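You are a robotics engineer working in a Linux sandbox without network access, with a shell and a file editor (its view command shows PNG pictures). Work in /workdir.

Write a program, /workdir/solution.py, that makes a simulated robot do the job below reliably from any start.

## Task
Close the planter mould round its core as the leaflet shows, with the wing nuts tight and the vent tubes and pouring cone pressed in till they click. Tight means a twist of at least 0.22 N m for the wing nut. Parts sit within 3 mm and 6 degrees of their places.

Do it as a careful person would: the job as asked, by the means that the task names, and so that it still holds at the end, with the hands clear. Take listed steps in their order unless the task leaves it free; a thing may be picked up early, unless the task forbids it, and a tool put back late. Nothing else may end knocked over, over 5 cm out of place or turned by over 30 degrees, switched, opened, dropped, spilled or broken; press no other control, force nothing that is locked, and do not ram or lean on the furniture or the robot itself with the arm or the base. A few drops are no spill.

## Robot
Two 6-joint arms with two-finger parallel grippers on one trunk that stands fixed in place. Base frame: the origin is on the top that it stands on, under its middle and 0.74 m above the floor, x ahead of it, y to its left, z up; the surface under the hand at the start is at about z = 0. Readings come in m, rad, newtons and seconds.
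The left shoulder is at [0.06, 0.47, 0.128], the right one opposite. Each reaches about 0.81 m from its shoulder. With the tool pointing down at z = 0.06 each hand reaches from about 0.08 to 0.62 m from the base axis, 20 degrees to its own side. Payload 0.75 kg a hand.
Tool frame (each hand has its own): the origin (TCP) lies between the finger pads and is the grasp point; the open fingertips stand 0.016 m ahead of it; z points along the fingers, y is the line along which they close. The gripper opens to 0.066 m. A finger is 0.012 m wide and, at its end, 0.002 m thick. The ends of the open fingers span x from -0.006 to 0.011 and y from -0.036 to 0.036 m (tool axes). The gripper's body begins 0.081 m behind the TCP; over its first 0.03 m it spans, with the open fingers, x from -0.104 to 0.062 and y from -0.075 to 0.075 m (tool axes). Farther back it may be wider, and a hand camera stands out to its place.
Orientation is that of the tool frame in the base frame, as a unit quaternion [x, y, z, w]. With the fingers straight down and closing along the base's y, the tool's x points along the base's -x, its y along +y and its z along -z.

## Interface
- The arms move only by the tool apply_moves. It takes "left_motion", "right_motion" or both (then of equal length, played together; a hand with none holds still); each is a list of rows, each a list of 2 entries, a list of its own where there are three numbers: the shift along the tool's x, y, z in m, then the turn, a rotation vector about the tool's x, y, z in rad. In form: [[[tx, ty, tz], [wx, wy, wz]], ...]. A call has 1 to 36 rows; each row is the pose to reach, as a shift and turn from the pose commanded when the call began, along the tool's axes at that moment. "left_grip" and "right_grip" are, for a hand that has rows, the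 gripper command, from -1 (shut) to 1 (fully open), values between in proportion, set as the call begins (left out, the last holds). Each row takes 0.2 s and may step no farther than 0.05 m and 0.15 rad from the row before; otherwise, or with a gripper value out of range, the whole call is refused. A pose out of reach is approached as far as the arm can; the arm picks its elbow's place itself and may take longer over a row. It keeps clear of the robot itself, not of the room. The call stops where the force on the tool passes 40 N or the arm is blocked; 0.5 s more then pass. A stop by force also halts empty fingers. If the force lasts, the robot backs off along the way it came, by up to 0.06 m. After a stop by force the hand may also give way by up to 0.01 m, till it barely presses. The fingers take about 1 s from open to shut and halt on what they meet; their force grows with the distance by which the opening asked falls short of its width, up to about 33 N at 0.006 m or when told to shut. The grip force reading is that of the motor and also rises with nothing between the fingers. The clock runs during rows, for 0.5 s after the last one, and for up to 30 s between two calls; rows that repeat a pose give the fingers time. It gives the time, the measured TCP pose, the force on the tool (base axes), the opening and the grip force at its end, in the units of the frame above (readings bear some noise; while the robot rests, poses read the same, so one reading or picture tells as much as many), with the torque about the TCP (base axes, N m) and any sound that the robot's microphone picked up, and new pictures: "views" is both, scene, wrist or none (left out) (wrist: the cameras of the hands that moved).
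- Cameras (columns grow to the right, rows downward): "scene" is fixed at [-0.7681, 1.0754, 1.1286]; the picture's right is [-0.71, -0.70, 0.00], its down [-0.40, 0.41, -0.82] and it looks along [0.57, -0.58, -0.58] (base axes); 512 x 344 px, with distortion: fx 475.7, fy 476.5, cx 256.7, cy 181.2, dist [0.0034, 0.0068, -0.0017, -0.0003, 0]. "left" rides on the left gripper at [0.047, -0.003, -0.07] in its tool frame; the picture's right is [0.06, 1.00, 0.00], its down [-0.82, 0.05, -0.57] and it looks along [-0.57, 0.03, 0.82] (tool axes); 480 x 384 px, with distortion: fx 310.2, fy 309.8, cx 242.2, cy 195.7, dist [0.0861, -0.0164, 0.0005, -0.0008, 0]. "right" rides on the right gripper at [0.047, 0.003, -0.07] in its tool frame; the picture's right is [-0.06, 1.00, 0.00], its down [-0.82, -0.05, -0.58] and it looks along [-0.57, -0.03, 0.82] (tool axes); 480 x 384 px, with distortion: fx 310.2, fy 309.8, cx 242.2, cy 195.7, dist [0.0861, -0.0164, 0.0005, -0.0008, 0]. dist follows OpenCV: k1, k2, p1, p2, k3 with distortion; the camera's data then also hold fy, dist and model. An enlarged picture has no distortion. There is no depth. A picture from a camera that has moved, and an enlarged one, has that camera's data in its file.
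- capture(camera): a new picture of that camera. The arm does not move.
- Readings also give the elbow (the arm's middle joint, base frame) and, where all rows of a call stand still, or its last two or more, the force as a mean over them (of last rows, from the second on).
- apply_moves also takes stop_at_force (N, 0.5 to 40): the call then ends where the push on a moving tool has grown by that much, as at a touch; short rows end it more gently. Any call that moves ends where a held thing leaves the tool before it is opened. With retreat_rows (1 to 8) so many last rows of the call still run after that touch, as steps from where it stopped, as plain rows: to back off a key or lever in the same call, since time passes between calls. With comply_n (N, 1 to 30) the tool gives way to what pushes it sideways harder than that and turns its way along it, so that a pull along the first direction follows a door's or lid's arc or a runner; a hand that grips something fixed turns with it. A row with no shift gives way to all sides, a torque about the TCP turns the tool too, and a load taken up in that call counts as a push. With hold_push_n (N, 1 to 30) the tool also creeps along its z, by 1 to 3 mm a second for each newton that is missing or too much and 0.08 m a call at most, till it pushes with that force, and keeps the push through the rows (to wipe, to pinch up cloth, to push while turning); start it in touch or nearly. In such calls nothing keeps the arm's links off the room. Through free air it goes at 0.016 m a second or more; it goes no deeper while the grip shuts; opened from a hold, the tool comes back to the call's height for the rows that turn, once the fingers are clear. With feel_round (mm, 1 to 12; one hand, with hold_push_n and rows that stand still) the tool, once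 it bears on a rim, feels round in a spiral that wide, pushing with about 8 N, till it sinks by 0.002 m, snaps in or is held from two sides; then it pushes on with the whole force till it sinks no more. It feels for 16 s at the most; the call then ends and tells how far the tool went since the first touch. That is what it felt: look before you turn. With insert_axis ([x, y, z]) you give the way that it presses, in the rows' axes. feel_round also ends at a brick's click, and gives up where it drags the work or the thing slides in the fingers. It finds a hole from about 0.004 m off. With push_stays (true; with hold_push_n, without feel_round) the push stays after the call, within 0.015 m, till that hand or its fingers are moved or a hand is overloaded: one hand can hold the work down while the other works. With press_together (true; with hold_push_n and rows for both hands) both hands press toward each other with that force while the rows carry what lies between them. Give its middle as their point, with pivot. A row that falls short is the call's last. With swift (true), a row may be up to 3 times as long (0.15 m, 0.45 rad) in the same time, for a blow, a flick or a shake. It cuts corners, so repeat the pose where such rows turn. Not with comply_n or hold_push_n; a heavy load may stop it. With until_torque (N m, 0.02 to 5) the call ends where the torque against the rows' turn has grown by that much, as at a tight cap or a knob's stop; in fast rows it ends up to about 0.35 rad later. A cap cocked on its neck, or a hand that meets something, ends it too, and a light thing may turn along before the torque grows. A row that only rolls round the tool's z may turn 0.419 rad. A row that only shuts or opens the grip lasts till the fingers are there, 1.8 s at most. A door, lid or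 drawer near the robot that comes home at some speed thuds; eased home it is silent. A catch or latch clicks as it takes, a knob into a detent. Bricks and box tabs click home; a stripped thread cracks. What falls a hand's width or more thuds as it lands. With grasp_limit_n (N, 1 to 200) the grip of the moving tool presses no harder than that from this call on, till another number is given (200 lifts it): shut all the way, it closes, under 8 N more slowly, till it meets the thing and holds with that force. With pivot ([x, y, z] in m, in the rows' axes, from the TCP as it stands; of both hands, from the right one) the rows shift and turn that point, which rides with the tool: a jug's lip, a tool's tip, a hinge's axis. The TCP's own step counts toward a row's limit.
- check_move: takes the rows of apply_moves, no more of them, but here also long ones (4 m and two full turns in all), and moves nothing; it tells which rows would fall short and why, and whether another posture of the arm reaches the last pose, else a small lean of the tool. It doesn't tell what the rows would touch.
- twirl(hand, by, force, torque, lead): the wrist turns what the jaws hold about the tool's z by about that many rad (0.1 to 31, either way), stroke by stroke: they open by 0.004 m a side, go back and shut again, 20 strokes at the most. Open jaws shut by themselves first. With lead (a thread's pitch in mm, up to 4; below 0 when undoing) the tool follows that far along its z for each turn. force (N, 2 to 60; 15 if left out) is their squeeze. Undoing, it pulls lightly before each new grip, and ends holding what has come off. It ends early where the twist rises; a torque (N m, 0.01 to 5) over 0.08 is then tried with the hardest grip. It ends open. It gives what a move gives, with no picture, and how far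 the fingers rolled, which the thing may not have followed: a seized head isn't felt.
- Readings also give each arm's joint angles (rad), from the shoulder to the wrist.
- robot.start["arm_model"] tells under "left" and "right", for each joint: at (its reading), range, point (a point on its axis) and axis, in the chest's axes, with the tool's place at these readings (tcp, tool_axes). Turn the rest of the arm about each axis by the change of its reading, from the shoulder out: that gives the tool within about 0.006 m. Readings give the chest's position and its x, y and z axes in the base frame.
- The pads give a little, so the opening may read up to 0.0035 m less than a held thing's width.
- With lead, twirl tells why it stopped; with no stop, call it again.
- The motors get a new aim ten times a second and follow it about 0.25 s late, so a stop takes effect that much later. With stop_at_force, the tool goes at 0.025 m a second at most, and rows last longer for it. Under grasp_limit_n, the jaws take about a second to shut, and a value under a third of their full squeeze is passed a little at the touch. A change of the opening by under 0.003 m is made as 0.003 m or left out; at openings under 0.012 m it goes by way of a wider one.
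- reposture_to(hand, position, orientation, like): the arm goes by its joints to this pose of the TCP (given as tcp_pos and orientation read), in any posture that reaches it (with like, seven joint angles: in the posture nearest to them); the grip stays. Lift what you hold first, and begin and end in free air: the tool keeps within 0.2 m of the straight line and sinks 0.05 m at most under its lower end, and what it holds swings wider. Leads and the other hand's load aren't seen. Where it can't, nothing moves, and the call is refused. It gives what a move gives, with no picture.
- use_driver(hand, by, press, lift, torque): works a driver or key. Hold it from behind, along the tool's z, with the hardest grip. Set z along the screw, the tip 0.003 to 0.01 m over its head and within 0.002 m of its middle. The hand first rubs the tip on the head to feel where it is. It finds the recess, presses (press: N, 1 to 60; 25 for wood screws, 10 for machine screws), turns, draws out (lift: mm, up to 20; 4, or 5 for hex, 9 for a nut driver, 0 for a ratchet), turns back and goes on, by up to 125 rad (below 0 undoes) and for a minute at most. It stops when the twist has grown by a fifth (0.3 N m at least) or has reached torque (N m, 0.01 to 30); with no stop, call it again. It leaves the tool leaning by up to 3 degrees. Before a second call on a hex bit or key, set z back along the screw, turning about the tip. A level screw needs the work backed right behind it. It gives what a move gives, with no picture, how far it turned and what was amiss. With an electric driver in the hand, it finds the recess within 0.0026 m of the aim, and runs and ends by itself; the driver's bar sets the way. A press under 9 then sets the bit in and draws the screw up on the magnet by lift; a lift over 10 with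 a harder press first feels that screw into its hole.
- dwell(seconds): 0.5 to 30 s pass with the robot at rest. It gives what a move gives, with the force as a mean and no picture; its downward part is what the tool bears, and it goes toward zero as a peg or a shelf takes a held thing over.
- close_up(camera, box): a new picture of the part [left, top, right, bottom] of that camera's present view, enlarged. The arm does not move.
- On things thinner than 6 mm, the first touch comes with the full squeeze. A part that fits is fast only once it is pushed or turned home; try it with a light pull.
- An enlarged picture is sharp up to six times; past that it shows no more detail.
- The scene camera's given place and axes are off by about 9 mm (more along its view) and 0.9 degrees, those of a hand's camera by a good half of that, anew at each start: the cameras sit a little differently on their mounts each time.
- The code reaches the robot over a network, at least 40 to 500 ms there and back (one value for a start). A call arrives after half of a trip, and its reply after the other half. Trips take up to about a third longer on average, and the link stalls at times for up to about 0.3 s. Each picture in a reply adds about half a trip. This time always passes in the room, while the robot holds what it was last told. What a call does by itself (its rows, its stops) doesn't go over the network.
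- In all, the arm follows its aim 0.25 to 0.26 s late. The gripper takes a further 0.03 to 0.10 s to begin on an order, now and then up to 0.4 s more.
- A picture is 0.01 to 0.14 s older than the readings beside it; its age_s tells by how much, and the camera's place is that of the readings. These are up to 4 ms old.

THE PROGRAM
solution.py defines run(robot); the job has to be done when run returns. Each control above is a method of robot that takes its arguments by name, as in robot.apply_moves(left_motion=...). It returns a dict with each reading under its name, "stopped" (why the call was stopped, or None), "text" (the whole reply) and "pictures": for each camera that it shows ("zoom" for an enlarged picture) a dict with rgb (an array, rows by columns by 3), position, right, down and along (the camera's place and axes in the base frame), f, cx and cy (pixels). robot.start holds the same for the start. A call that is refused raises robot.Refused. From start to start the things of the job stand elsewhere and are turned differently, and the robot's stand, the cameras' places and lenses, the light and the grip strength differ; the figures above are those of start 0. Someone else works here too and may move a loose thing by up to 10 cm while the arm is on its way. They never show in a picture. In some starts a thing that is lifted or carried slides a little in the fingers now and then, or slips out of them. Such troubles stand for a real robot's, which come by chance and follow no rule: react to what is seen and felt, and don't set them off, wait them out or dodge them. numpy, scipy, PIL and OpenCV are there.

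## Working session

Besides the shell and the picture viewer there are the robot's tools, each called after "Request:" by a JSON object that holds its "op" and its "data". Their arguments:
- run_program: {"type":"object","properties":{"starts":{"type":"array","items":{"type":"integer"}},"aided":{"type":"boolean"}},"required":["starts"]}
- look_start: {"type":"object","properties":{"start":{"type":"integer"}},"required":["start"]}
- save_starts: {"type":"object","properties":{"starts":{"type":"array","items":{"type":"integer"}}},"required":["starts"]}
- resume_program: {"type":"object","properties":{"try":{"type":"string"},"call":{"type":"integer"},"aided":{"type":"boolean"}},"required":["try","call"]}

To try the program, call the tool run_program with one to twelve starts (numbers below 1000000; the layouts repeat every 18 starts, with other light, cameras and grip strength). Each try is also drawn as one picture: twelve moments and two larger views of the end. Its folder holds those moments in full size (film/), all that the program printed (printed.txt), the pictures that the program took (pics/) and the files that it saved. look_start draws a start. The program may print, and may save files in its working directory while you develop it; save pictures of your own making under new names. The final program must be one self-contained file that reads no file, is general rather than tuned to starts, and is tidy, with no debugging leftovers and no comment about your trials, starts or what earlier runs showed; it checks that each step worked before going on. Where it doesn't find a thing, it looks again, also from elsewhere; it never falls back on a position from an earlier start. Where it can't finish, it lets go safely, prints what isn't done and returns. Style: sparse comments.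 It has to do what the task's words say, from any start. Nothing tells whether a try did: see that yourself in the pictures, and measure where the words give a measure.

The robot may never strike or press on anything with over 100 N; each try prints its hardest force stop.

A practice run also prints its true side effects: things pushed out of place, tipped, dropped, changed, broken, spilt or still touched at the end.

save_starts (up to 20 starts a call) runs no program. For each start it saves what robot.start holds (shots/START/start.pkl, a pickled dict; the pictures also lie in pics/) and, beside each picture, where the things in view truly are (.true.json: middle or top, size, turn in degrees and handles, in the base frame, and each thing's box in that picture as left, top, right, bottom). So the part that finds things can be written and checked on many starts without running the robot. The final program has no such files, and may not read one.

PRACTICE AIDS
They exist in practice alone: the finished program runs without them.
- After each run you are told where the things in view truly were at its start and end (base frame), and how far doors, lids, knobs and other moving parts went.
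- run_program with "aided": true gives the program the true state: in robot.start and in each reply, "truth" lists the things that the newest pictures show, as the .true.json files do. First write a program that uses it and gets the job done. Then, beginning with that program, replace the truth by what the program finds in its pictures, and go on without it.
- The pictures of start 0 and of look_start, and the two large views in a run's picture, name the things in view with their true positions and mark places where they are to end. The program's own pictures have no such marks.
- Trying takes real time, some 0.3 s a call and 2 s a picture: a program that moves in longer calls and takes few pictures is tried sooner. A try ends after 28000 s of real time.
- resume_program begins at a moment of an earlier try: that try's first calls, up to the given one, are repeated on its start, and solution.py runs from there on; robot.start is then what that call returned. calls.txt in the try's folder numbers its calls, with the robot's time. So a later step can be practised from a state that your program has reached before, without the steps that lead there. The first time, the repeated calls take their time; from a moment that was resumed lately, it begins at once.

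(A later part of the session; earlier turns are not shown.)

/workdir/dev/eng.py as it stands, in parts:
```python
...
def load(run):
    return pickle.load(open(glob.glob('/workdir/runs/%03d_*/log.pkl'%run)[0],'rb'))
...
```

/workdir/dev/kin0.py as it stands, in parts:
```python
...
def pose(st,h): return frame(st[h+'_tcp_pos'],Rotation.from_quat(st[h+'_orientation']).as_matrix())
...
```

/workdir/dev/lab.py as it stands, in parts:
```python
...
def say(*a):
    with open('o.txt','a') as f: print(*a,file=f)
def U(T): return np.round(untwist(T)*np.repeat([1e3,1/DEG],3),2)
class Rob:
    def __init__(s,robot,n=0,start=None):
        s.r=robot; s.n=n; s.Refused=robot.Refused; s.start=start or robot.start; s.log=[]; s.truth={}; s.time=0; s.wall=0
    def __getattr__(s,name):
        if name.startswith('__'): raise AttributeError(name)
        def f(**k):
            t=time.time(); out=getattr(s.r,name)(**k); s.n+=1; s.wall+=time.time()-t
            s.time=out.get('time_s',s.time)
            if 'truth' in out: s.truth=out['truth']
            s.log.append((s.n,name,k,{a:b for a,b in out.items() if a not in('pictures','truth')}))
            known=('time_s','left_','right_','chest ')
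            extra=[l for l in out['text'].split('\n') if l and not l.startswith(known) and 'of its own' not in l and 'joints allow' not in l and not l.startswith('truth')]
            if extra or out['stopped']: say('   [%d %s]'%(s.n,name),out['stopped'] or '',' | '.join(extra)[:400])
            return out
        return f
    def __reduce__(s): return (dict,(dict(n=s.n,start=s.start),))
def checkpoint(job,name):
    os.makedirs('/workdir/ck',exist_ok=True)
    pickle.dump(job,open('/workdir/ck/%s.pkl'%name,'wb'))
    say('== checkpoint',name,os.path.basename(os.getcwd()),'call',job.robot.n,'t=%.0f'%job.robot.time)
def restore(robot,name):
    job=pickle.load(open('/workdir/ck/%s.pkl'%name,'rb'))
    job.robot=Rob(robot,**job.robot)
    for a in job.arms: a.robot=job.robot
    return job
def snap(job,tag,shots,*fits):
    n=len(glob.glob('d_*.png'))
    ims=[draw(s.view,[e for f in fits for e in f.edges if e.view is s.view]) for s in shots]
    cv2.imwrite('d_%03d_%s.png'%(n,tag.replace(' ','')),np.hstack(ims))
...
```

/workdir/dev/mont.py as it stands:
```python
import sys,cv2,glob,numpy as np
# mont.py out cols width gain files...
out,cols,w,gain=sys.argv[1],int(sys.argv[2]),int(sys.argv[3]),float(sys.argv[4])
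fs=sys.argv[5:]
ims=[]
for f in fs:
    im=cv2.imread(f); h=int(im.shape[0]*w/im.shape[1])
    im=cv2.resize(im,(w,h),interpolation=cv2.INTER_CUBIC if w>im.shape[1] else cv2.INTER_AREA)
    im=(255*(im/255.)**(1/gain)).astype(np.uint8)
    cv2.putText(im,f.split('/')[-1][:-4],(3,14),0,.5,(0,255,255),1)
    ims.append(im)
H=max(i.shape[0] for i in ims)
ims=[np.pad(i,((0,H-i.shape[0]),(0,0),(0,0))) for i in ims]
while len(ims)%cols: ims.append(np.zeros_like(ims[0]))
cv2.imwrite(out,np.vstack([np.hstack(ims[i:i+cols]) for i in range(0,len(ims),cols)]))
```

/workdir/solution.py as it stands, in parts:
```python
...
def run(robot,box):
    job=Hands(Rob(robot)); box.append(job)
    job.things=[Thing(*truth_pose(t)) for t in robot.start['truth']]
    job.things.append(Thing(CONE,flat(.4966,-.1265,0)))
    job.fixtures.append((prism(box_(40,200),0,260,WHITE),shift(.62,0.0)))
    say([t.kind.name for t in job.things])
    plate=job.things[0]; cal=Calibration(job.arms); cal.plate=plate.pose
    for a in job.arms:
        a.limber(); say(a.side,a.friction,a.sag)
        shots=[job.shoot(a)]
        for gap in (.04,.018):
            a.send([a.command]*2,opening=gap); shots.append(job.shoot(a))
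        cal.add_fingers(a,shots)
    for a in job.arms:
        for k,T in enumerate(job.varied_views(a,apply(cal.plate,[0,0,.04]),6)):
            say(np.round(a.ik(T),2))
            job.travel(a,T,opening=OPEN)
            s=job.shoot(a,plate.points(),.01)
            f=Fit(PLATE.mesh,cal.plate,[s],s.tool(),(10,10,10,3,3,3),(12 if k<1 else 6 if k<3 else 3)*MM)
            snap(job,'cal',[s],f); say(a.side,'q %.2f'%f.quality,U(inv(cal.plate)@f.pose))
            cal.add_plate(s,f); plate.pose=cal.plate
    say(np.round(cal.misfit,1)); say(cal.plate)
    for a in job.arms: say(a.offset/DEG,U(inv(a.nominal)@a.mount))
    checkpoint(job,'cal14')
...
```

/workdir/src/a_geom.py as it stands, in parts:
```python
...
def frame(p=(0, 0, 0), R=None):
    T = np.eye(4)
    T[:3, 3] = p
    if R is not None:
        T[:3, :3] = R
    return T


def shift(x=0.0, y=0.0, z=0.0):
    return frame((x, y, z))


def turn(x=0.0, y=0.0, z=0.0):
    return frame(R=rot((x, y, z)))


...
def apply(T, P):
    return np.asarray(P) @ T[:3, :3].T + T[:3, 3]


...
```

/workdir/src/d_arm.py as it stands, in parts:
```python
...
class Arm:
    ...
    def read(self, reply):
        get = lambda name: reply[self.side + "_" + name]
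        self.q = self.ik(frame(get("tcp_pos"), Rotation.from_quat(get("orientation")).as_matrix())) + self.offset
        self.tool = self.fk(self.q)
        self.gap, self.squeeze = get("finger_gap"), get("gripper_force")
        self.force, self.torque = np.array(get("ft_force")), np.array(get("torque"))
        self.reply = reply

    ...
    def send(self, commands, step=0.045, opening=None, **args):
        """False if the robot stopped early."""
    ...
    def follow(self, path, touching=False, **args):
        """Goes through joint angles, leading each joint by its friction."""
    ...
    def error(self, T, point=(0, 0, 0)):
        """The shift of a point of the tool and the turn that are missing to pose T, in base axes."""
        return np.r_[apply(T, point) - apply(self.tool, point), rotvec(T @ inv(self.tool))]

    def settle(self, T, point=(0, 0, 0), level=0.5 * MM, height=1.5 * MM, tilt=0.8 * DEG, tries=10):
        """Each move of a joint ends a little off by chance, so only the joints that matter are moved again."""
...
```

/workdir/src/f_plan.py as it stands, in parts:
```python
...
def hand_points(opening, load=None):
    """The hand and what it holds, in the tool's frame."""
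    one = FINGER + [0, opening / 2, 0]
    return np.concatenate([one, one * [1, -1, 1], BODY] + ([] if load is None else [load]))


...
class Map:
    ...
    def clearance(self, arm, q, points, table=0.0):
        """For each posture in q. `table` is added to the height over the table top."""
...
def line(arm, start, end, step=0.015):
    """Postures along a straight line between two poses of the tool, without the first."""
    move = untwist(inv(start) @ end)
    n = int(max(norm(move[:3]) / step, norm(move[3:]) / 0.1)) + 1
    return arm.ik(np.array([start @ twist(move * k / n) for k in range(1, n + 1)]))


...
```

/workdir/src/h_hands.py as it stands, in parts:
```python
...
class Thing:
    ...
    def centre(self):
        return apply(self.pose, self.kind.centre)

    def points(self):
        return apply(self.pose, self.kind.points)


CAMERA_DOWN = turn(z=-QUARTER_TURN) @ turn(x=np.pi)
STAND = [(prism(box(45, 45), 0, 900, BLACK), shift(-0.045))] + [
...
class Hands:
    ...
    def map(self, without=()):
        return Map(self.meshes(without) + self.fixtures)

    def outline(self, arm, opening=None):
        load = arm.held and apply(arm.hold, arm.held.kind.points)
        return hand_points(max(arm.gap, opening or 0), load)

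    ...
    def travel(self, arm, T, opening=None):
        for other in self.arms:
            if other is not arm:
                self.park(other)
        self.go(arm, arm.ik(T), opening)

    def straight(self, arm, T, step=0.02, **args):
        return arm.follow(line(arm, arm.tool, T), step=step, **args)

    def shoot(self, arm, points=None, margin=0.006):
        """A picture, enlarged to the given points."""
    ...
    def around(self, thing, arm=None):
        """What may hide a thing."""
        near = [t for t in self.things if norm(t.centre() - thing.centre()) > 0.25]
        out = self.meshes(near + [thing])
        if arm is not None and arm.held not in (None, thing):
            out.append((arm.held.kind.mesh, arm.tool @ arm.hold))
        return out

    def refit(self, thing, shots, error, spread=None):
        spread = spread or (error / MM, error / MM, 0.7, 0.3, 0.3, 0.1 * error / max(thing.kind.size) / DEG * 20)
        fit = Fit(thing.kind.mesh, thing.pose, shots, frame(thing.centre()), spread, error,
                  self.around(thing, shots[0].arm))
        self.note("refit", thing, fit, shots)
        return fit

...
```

View /workdir/tmp/m.png

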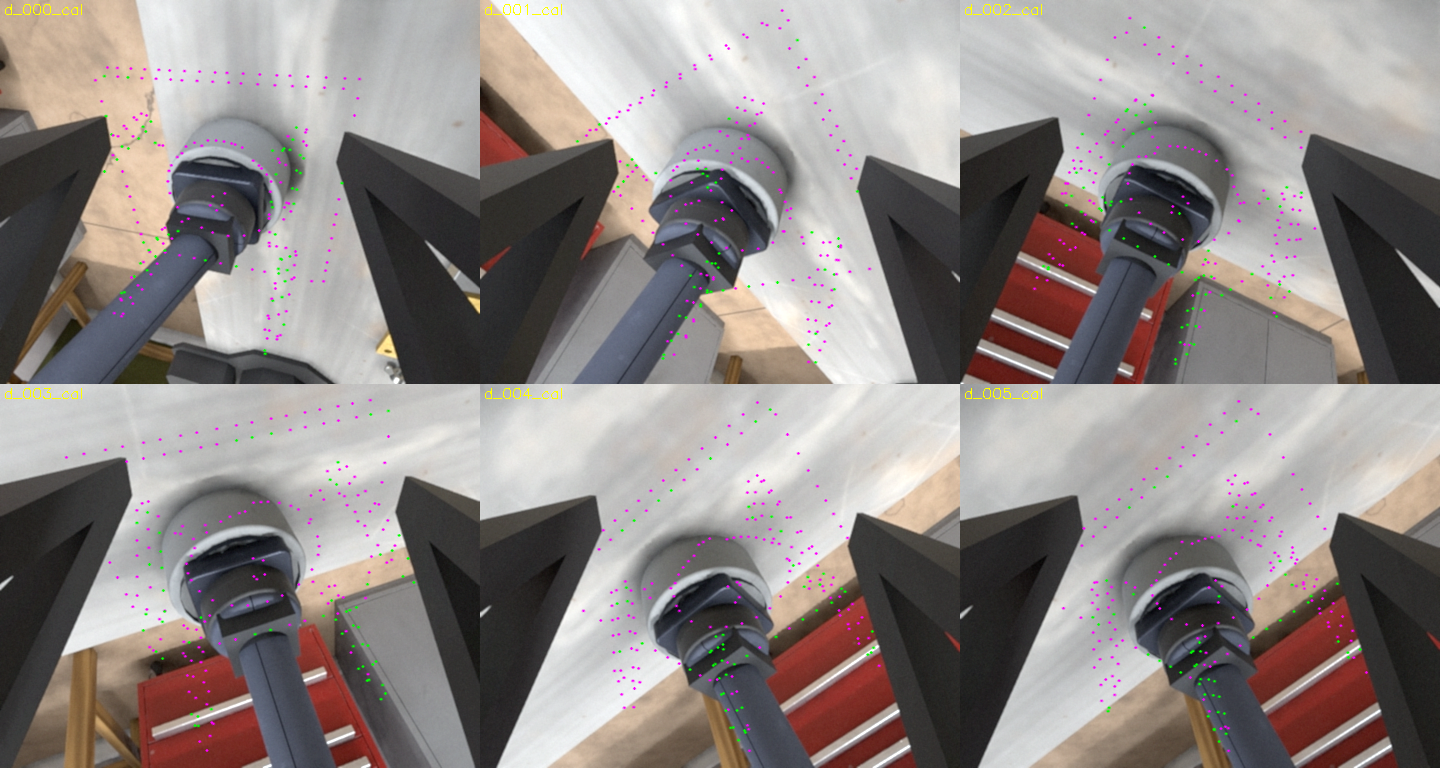

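```bash
cd /workdir; sed -i 's/cal.plate=plate.pose$/cal.origin=plate.pose/' solution.py; grep -n "cal.origin" solution.py
```

```text
10:    plate=job.things[0]; cal=Calibration(job.arms); cal.origin=plate.pose
```

Request:
{"op": "run_program", "data": {"starts": [14], "aided": true}}

```text
start 14: the program ran to its end; ended at 94 s after 54 calls; force stops 0; side effects: none; picture: runs/021_start14/film.png
truly, at the start (base frame, m): mould plate middle [0.31, 0.008, 0.063], turned -90.0 degrees; mould core middle [0.5, 0.069, 0.035], turned 166.0 degrees; mould quarter middle [0.344, 0.511, 0.045], turned 125.0 degrees; flange clip middle [0.247, 0.384, 0.047], turned 90.0 degrees; mould quarter middle [0.335, 0.284, 0.045], turned 125.0 degrees; flange clip middle [0.299, 0.384, 0.047], turned 90.0 degrees; mould quarter middle [0.445, 0.174, 0.045], turned -114.0 degrees; flange clip middle [0.351, 0.384, 0.047], turned 90.0 degrees; mould quarter middle [0.525, 0.322, 0.045], turned 26.0 degrees; flange clip middle [0.403, 0.384, 0.047], turned 90.0 degrees; mould lid middle [0.265, -0.198, 0.015], turned -94.0 degrees; wing nut middle [0.22, -0.31, 0.009], turned 176.0 degrees; vent tube middle [0.438, 0.05, 0.007], turned 73.0 degrees; wing nut middle [0.419, -0.5, 0.009], turned 51.0 degrees; vent tube middle [0.319, -0.477, 0.007], turned 73.0 degrees; wing nut middle [0.263, -0.47, 0.009], turned -113.0 degrees
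truly, at the end (base frame, m): mould plate middle [0.31, 0.008, 0.063], turned -90.0 degrees; mould core middle [0.5, 0.069, 0.035], turned 166.0 degrees; mould quarter middle [0.344, 0.511, 0.045], turned 125.0 degrees; flange clip middle [0.247, 0.384, 0.047], turned 90.0 degrees; mould quarter middle [0.335, 0.284, 0.045], turned 125.0 degrees; flange clip middle [0.299, 0.384, 0.047], turned 90.0 degrees; mould quarter middle [0.445, 0.174, 0.045], turned -114.0 degrees; flange clip middle [0.351, 0.384, 0.047], turned 90.0 degrees; mould quarter middle [0.525, 0.322, 0.045], turned 26.0 degrees; flange clip middle [0.403, 0.384, 0.047], turned 90.0 degrees; mould lid middle [0.265, -0.198, 0.015], turned -94.0 degrees; vent tube middle [0.438, 0.05, 0.007], turned 73.0 degrees; wing nut middle [0.419, -0.5, 0.009], turned 51.0 degrees; vent tube middle [0.319, -0.477, 0.007], turned 73.0 degrees; wing nut middle [0.263, -0.47, 0.009], turned -113.0 degrees; vent tube middle [0.49, -0.059, 0.007], turned 48.0 degrees
```

```bash
cd /workdir; cat $(ls -d runs/*|tail -1)/o.txt;  python3 dev/mont.py tmp/m.png 4 400 1 $(ls -d runs/*|tail -1)/d_*.png
```

```text
['plate', 'core', 'quarter', 'clip', 'quarter', 'clip', 'quarter', 'clip', 'quarter', 'clip', 'lid', 'wing nut', 'vent tube', 'wing nut', 'vent tube', 'wing nut', 'pouring cone']
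left [0.0026 0.0085 0.0098 0.0057 0.0013 0.0037] [ 0.0009 -0.0072  0.0051  0.0018 -0.0046  0.0008]
right [0.0039 0.0084 0.0106 0.0043 0.0038 0.0047] [-0.0001 -0.0006 -0.0015  0.0008 -0.0005  0.0037]
[-0.9   0.28  1.3  -0.39  1.63 -0.39]
left q 0.83 [-1.14  3.3  -3.46  1.43  0.77 -2.41]
[-1.09  0.01  1.71 -0.29  0.77 -2.05]
left q 0.81 [-4.17  4.   -1.82  0.63  0.99  0.3 ]
[-1.31  0.63  0.73  0.27  1.48 -2.86]
left q 0.80 [-2.17 -1.11 -1.83 -0.11  0.05  0.14]
[-1.04  0.67  0.6   0.27  1.92  1.5 ]
left q 0.80 [0.28 0.71 0.7  0.59 0.08 0.02]
[-1.39  0.4   1.18  0.62  1.23  2.63]
left q 0.77 [-0.    0.04 -0.31  0.33 -0.29 -0.28]
[-1.05  0.    1.73  0.28  0.75  2.2 ]
left q 0.82 [ 0.36 -0.03  0.09  0.54 -0.15  0.19]
[ 0.88  0.1   1.62  0.28  1.37 -0.28]
right q 0.83 [ 2.03  9.1  -4.62  2.31 -1.76  2.36]
[ 1.43  0.39  1.2  -0.27  1.67  0.74]
right q 0.81 [ 0.05  1.92  1.42 -0.2  -0.06  0.  ]
[0.77 0.44 1.11 0.62 1.26 2.5 ]
right q 0.80 [ 0.29 -0.78 -0.35 -0.35  0.38  0.17]
[ 1.32  0.69  0.61 -0.27  1.54  2.84]
right q 0.82 [ 0.11  0.26  0.23 -0.49  0.29  0.02]
[ 1.31  0.61  0.75 -0.62  1.71 -1.8 ]
right q 0.83 [-0.13 -0.34  0.77  0.04  0.46  0.09]
[ 1.15  0.22  1.37 -0.22  0.98 -2.82]
right q 0.84 [-0.79 -0.41  1.23 -0.25  0.28  0.08]
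[0.9 0.5 1.3 1.4 1.2 2.5 1.5 2.  1.6 2.4 1.9 2.1 1.3 1.1 0.8 1.3 1.  0.7]
[[-0.0025  1.      0.0003  0.3127]
 [-1.     -0.0025 -0.0005  0.0089]
 [-0.0005 -0.0003  1.     -0.0001]
 [ 0.      0.      0.      1.    ]]
[ 0.8648 -0.2549  0.113  -1.5298 -0.2542 -1.4733] [ 1.9   1.35  1.25  0.35  0.03 -0.53]
[-1.1732  0.1844  0.0069  2.8601 -0.1281  0.414 ] [-3.07 -3.2   5.19 -0.03  0.23  0.32]
== checkpoint cal14 021_start14 call 54 t=94
calls 54 sim 94 wall 72 in calls 68 cpu 5
```

View /workdir/tmp/m.png

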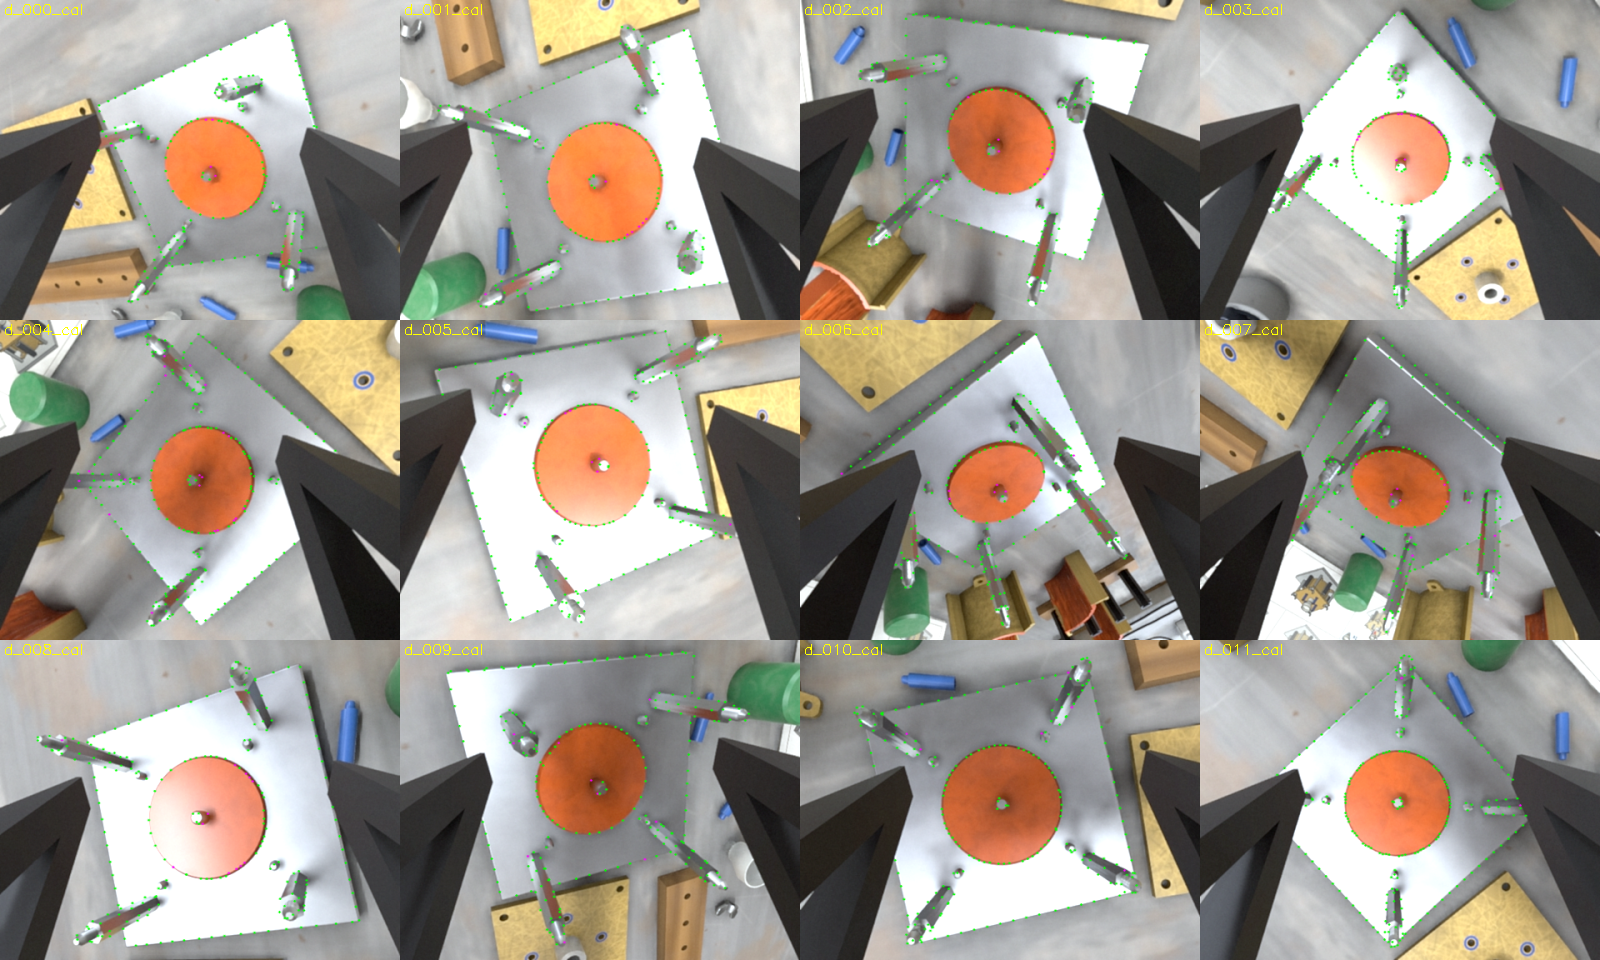

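```bash
cd /workdir; python3 - <<'EOF'
p='/workdir/src/h_hands.py'; s=open(p).read()
a=s.index("    def refit(self"); 
s=s[:a]+'''    def refit(self, thing, shots, error):
        turning = 1.5 * error / max(thing.kind.size) / DEG
        fit = Fit(thing.kind.mesh, thing.pose, shots, frame(thing.centre()),
                  (error / MM, error / MM, 0.8, 0.3, 0.3, turning), error, self.around(thing, shots[0].arm))
        self.note("refit", thing, fit, shots)
        return fit

    def plan(self, thing, goals, rise):
        """The best arm, grip and goal for taking a thing and lowering it from `rise` above one of the goals."""
        def strain(arm, T, offsets):
            ease = np.min([arm.ease(arm.ik(a @ T @ b)) for a, b in offsets], 0)
            return np.where(ease > 0.02, 6 * np.maximum(0, 0.3 - ease), np.inf)

        def tightness(arm, T, opening):
            gap = obstacles.clearance(arm, arm.ik(T), hand_points(opening), table=0.007)
            return np.where(gap > 0.0005, np.maximum(0, 9 - gap / MM) ** 2 / 8, np.inf)

        obstacles, same, options = self.map([thing]), np.eye(4), []
        for arm in self.arms:
            for grip in thing.kind.grips:
                T = thing.pose @ grip.pose
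                if T[2, 2] > -0.55 or abs(T[2, 1]) > 0.2:
                    continue
                cost = grip.cost - T[2, 2] * -2 + 2 + strain(arm, T, [(same, same), (same, BACK), (shift(z=0.05), same)])
                if cost < np.inf:
                    cost += tightness(arm, np.array([T, T @ BACK]), grip.opening).max()
                if cost < np.inf:
                    ends = np.array(goals) @ grip.pose
                    costs = cost + strain(arm, ends, [(same, same), (shift(z=rise), same)])
                    costs += 0.15 * abs(arm.ik(ends) - arm.ik(T)).max(1)
                    options += [(c, arm, grip, goal) for c, goal in zip(costs, goals) if c < np.inf]
        best = np.inf,
        for cost, arm, grip, goal in sorted(options, key=lambda o: o[0]):
            if cost >= best[0]:
                break
            cost += tightness(arm, (goal @ grip.pose)[None], grip.opening)[0]
            if cost < best[0]:
                best = cost, arm, grip, goal
        self.note("plan", thing.kind.name, len(options), best[0])
        return best[1:]

    def pick(self, thing, arm, grip, lift=0.03):
        self.travel(arm, thing.pose @ grip.pose @ BACK, grip.opening)
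        fit = self.refit(thing, [self.shoot(arm, thing.points(), 0.015)], 5 * MM)
        thing.pose = fit.pose
        T = thing.pose @ grip.pose
        arm.follow(np.r_[line(arm, arm.tool, T @ shift(z=-0.035)), line(arm, T @ shift(z=-0.035), T)], step=0.015)
        self.note("at", U(inv(T) @ arm.tool))
        arm.settle(T, grip.point, 1.2 * MM, 1.5 * MM, 1.5 * DEG, 3)
        self.note("at", U(inv(T) @ arm.tool))
        arm.hold = inv(arm.tool) @ thing.pose
        arm.send([arm.command] * 2, opening=0)
        self.note("gap", arm.gap, arm.squeeze)
        arm.held = thing
        self.straight(arm, shift(z=lift) @ arm.tool)

    def in_hand(self, arm, shot, error):
        thing, tool = arm.held, shot.tool()
        fit = Fit(thing.kind.mesh, tool @ arm.hold, [shot], tool, (1.5, 0.7, 1.5, 1.5, 2.5, 1.5), error,
                  self.around(thing))
        self.note("held", U(inv(tool) @ fit.pose @ inv(arm.hold)), round(fit.quality, 2), fit.seen)
        return fit

    def note(self, *what):
        pass
'''
s=s.replace("CAMERA_DOWN = ","BACK = shift(z=-0.055)\nCAMERA_DOWN = ")
s=s.replace("cost = grip.cost - T[2, 2] * -2 + 2 +","cost = grip.cost + 2 * (1 + T[2, 2]) +")
open(p,'w').write(s)
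p='/workdir/dev/lab.py'; s=open(p).read()
s=s.replace("class Rob:","import eng; eng.U=U\nclass Rob:")
s+='''
def truths(job,name):
    return [(t['centre'],t['yaw'],t['tilt']) for t in job.robot.truth if name in t['name']]
'''
open(p,'w').write(s)
EOF
cat > solution.py <<'EOF'
import sys; sys.path.insert(0,'/workdir/dev')
from lab import *
def sight(job,arm,plate,seat,pts=None):
    thing=arm.held; thing.pose=arm.tool@arm.hold
    P=np.r_[thing.points(),apply(plate.pose@seat,thing.kind.points)] if pts is None else pts
    s=job.shoot(arm,P,.03)
    f=job.in_hand(arm,s,3*MM); arm.hold=inv(s.tool())@f.pose; thing.pose=f.pose
    g=Fit(PLATE.mesh,plate.pose,[s],frame(plate.centre()),(1.5,1.5,1,.3,.3,.3),2*MM,job.around(plate,arm))
    say('  plate',U(inv(plate.pose)@g.pose),round(g.quality,2),g.seen,'part vs seat',U(inv(g.pose@seat)@f.pose))
    snap(job,'sight',[s],f,g)
    return g.pose@seat@inv(arm.hold)
def put(job,thing,seats,entry,point):
    plate=job.things[0]
    arm,grip,goal=job.plan(thing,[plate.pose@s for s in seats],entry+.02)
    seat=inv(plate.pose)@goal
    say(arm.side,U(grip.pose),U(seat))
    job.pick(thing,arm,grip)
    job.travel(arm,shift(z=entry+.015)@goal@inv(arm.hold))
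    T=sight(job,arm,plate,seat); P=apply(arm.hold,point)
    job.straight(arm,shift(z=entry+.004)@T,step=.01)
    ok=arm.settle(shift(z=entry+.004)@T,P,.6*MM,2*MM,.7*DEG,5); say('  settle',ok,np.round(arm.error(T,P)*1e3,1))
    T=sight(job,arm,plate,seat)
    arm.follow(line(arm,shift(z=entry)@T,shift(z=-.002)@T),step=.01,touching=True); say('  down',np.round(arm.error(T,P)*1e3,1),arm.force)
    sight(job,arm,plate,seat)
    arm.send([arm.command]*2,opening=grip.opening); arm.held=None; thing.pose=plate.pose@seat; thing.seat=seat
    job.straight(arm,shift(z=.05)@arm.tool)
    job.refit(thing,[job.shoot(arm,thing.points(),.02)],2*MM)
    say(truths(job,thing.kind.name))
@guarded
def run(robot,box):
    job=restore(robot,'cal14'); box.append(job)
    core=job.things[1]
    put(job,core,[turn(z=a*DEG)@shift(z=.0235) for a in ROUND],.0175,(0,0,0))
    checkpoint(job,'core14')
    q=[t for t in job.things if t.kind is QUARTER]
    put(job,q[2],[turn(z=a*DEG)@shift(z=.018) for a in (45,135,225,315)],.012,(.072,0,0))
    checkpoint(job,'q1_14')
EOF
```

```text
(no output)
```

Request:
{"op": "resume_program", "data": {"try": "021_start14", "call": 54, "aided": true}}

```text
start 14: the program ran to its end; ended at 155 s after 45 calls; force stops 0; side effects: none; picture: runs/022_start14/film.png
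truly, at the start (base frame, m): mould plate middle [0.31, 0.008, 0.063], turned -90.0 degrees; mould core middle [0.5, 0.069, 0.035], turned 166.0 degrees; mould quarter middle [0.344, 0.511, 0.045], turned 125.0 degrees; flange clip middle [0.247, 0.384, 0.047], turned 90.0 degrees; mould quarter middle [0.335, 0.284, 0.045], turned 125.0 degrees; flange clip middle [0.299, 0.384, 0.047], turned 90.0 degrees; mould quarter middle [0.445, 0.174, 0.045], turned -114.0 degrees; flange clip middle [0.351, 0.384, 0.047], turned 90.0 degrees; mould quarter middle [0.525, 0.322, 0.045], turned 26.0 degrees; flange clip middle [0.403, 0.384, 0.047], turned 90.0 degrees; mould lid middle [0.265, -0.198, 0.015], turned -94.0 degrees; wing nut middle [0.22, -0.31, 0.009], turned 176.0 degrees; vent tube middle [0.438, 0.05, 0.007], turned 73.0 degrees; wing nut middle [0.419, -0.5, 0.009], turned 51.0 degrees; vent tube middle [0.319, -0.477, 0.007], turned 73.0 degrees; wing nut middle [0.263, -0.47, 0.009], turned -113.0 degrees
truly, at the end (base frame, m): mould plate middle [0.31, 0.008, 0.063], turned -90.0 degrees; mould core middle [0.31, 0.008, 0.058], turned 174.0 degrees; mould quarter middle [0.344, 0.511, 0.045], turned 125.0 degrees; flange clip middle [0.247, 0.384, 0.047], turned 90.0 degrees; mould quarter middle [0.335, 0.284, 0.045], turned 125.0 degrees; flange clip middle [0.299, 0.384, 0.047], turned 90.0 degrees; mould quarter middle [0.267, -0.035, 0.063], turned -135.0 degrees; mould quarter middle [0.525, 0.322, 0.045], turned 26.0 degrees; flange clip middle [0.403, 0.384, 0.047], turned 90.0 degrees; mould lid middle [0.265, -0.198, 0.015], turned -94.0 degrees; vent tube middle [0.438, 0.05, 0.007], turned 73.0 degrees; wing nut middle [0.419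, -0.5, 0.009], turned 51.0 degrees; vent tube middle [0.319, -0.477, 0.007], turned 73.0 degrees; wing nut middle [0.263, -0.47, 0.009], turned -113.0 degrees; vent tube middle [0.49, -0.059, 0.007], turned 48.0 degrees; wing nut middle [0.501, -0.233, 0.009], turned -31.0 degrees
```

```bash
cd /workdir; cat > dev/last.sh <<'EOF'
#!/bin/bash
# last.sh [cols] [width]
d=$(ls -d /workdir/runs/*|tail -1); cat $d/o.txt
ls $d/d_*.png >/dev/null 2>&1 && python3 /workdir/dev/mont.py /workdir/tmp/m.png ${1:-4} ${2:-400} 1 $d/d_*.png
EOF
chmod +x dev/last.sh; dev/last.sh
```

```text
  plan core 147 1.1321119999177158
left [ -3.32   1.92  65.64  39.   145.55 -10.45] [ -0.   -0.   23.5  -0.    0.  100. ]
  refit core q=0.72 n=220 [ 2.56  2.7   1.53  0.28 -0.02  0.74]
  at [-1.69  0.64  0.08 -0.08 -0.11 -0.43]
  at [ 0.94  0.42  0.64 -0.1   1.01 -0.24]
  gap 0.0527 25.3
  held [-0.55  0.46 -0.03 -0.31  0.47 -0.21] 0.69 220.0
  plate [-0.78  0.42  0.15  0.03  0.21  0.06] 0.82 162.5 part vs seat [-2.4   1.98 30.68  0.68  0.39 -0.17]
  settle False [ -0.4  -1.9 -19.7  -1.9   4.4  -3.4]
  held [-0.01  0.02  0.02 -0.02  0.06 -0.07] 0.68 220.0
  plate [-0.68  0.71 -0.02  0.1   0.18  0.01] 0.83 159.7 part vs seat [ 0.19  1.91 19.97  0.09 -0.07  0.34]
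  down [-0.3 -0.2 -0.4 -0.4  4.6  2. ] [ 0.9 -2.7  4.1]
  held [-0.21 -0.05 -0.09 -0.18  1.26 -0.06] 0.64 220.0
  plate [-0.63  0.67  0.18  0.1   0.1  -0.01] 0.82 144.4 part vs seat [-1.01  0.65  0.76  0.76  0.8   0.04]
  refit core q=0.68 n=220 [ 0.34  0.51  0.99  0.17  0.29 -0.18]
[([0.31, 0.008, 0.058], 174.0, 0)]
== checkpoint core14 022_start14 call 77 t=128
  plan quarter 58 0.7293484888135502
left [  53.68  -23.4    89.     95.39 -152.65   -0.  ] [  0.  -0.  18.   0.  -0. -45.]
  refit quarter q=0.71 n=168 [ 1.83  0.51  0.38  0.51 -0.37 -0.23]
  at [-1.    1.85 -5.05 -0.12 -0.42  0.33]
  at [-0.79 -0.54 -1.73  0.54 -0.35  0.11]
  gap 0.0065 24.3
  go left [-1.18  0.61  0.97 -0.01  1.55  0.07] gap 0 3
  held [-0.   -1.13 -0.02 -0.02 -0.03  2.06] 0.69 195.7
  plate [ 0.62  1.07 -0.24  0.05 -0.01  0.07] 0.5 176.6 part vs seat [ 0.63 -0.93 26.01 -0.19  0.35 -2.32]
  settle False [  0.7  -2.1 -13.9  -8.8  -5.    4. ]
  held [-0.05 -0.03  0.09  0.03  0.03  0.1 ] 0.69 194.8
  plate [0.39 1.04 0.02 0.03 0.02 0.09] 0.46 166.1 part vs seat [-0.53 -1.7  13.8  -0.7   0.1  -0.43]
  down [ 0.   0.3 -1.4  2.4 -3.3 -3.4] [  5.7 -14.7   2. ]
  held [-0.03 -0.03  0.17  0.01 -0.04  0.05] 0.68 193.0
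  plate [ 0.38  0.97 -0.61  0.    0.07  0.07] 0.42 153.8 part vs seat [ 0.41 -0.12  1.02  0.02 -0.24  0.16]
  refit quarter q=0.73 n=164 [ 0.15 -0.92  0.29  0.29 -0.33  0.4 ]
[([0.344, 0.511, 0.045], 125.0, 0), ([0.335, 0.284, 0.045], 125.0, 0), ([0.267, -0.035, 0.063], -135.0, 0), ([0.525, 0.322, 0.045], 26.0, 0)]
== checkpoint q1_14 022_start14 call 99 t=155
calls 99 sim 155 wall 51 in calls 49 cpu 3
```

View /workdir/tmp/m.png

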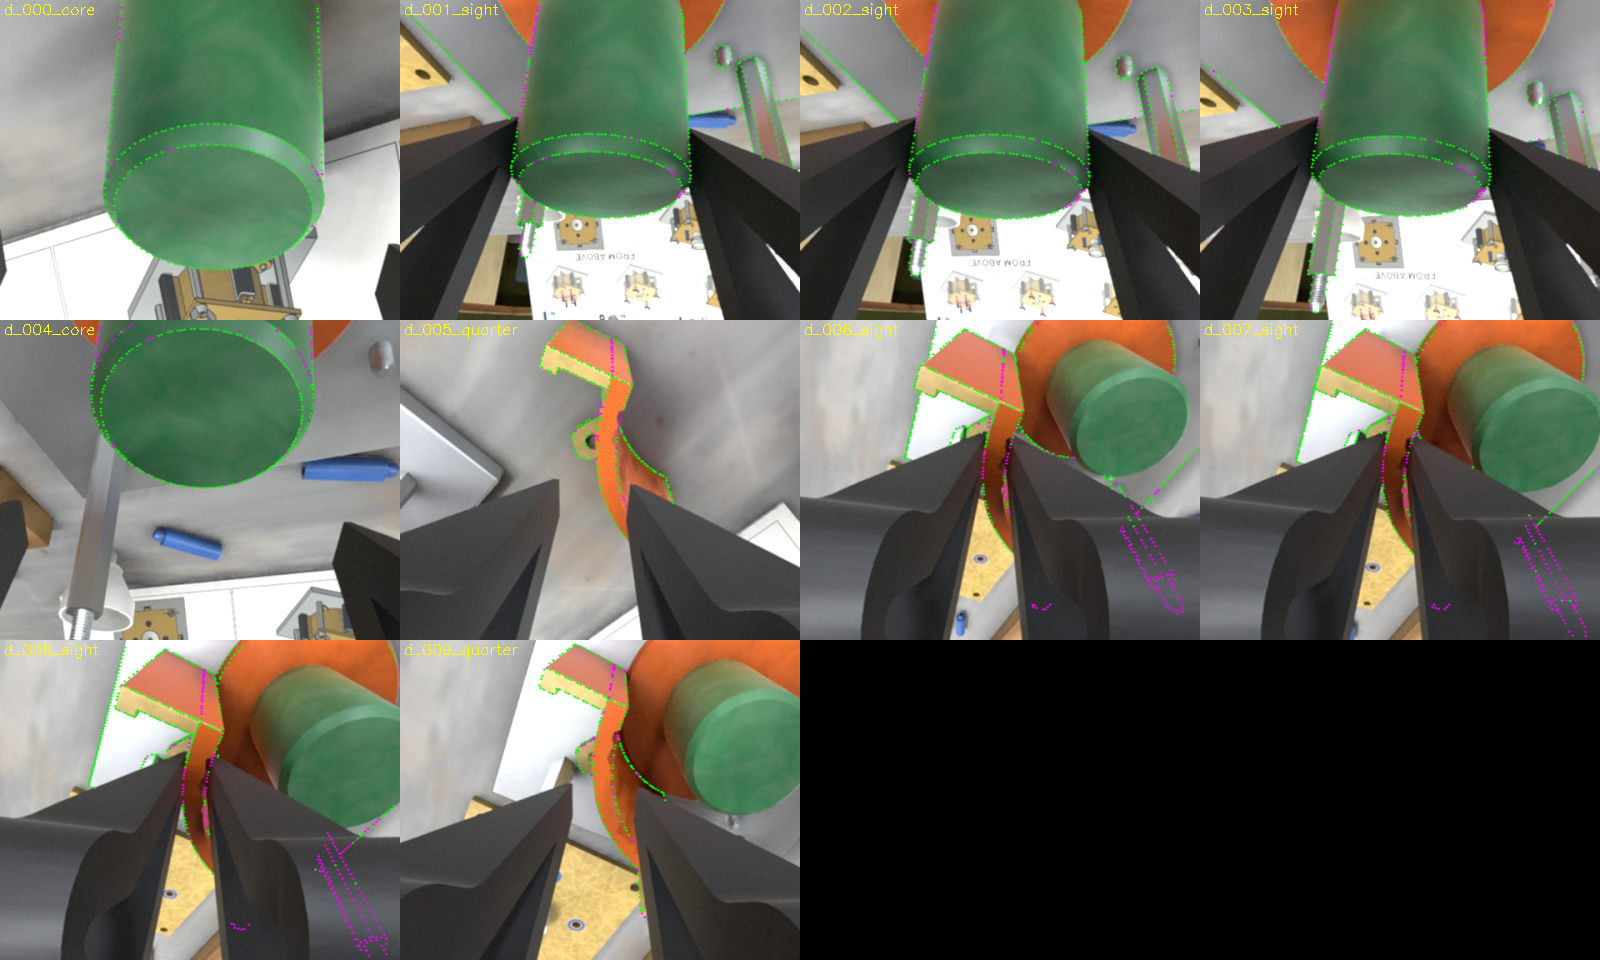

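```bash
cd /workdir/tmp; cat > t.py <<'EOF'
import sys; sys.path.insert(0,'/workdir/dev')
from lab import *
job=pickle.load(open('/workdir/ck/core14.pkl','rb')); plate=job.things[0]
q=[t for t in job.things if t.kind is QUARTER][2]
arm,grip,goal=job.plan(q,[plate.pose@turn(z=a*DEG)@shift(z=.018) for a in (45,135,225,315)],.032)
arm.q=arm.ik(shift(z=.03)@q.pose@grip.pose); arm.hold=inv(grip.pose); arm.held=q; arm.gap=.007
T=shift(z=.027)@goal@grip.pose; m=job.map(); P=job.outline(arm)
for h in (0,.03,.06,.1,.15,.22):
    qq=arm.ik(shift(z=h)@T); print(h,qq,arm.ease(qq),m.clearance(arm,qq[None],P))
EOF
python3 t.py
```

```text
0 [-1.1808  0.615   0.9723 -0.0001  1.5549  0.0609] 0.42230663474314833 [0.]
0.03 [-1.1808  0.6203  0.863  -0.0001  1.6589  0.0609] 0.31301982696823627 [0.]
0.06 [-1.1808  0.6461  0.7164 -0.0001  1.7797  0.0609] 0.16636397449138685 [0.0002]
0.1 [-1.1808  0.7828  0.3212 -0.0001  2.0383  0.0609] -0.2288487449255009 [0.0186]
0.15 [-1.1808  0.7764  0.196  -0.0001  2.1699  0.0609] -0.3540471630117863 [0.026]
0.22 [-1.1808  0.6904  0.196  -0.0001  2.2559  0.0609] -0.3540471630117863 [0.026]
```

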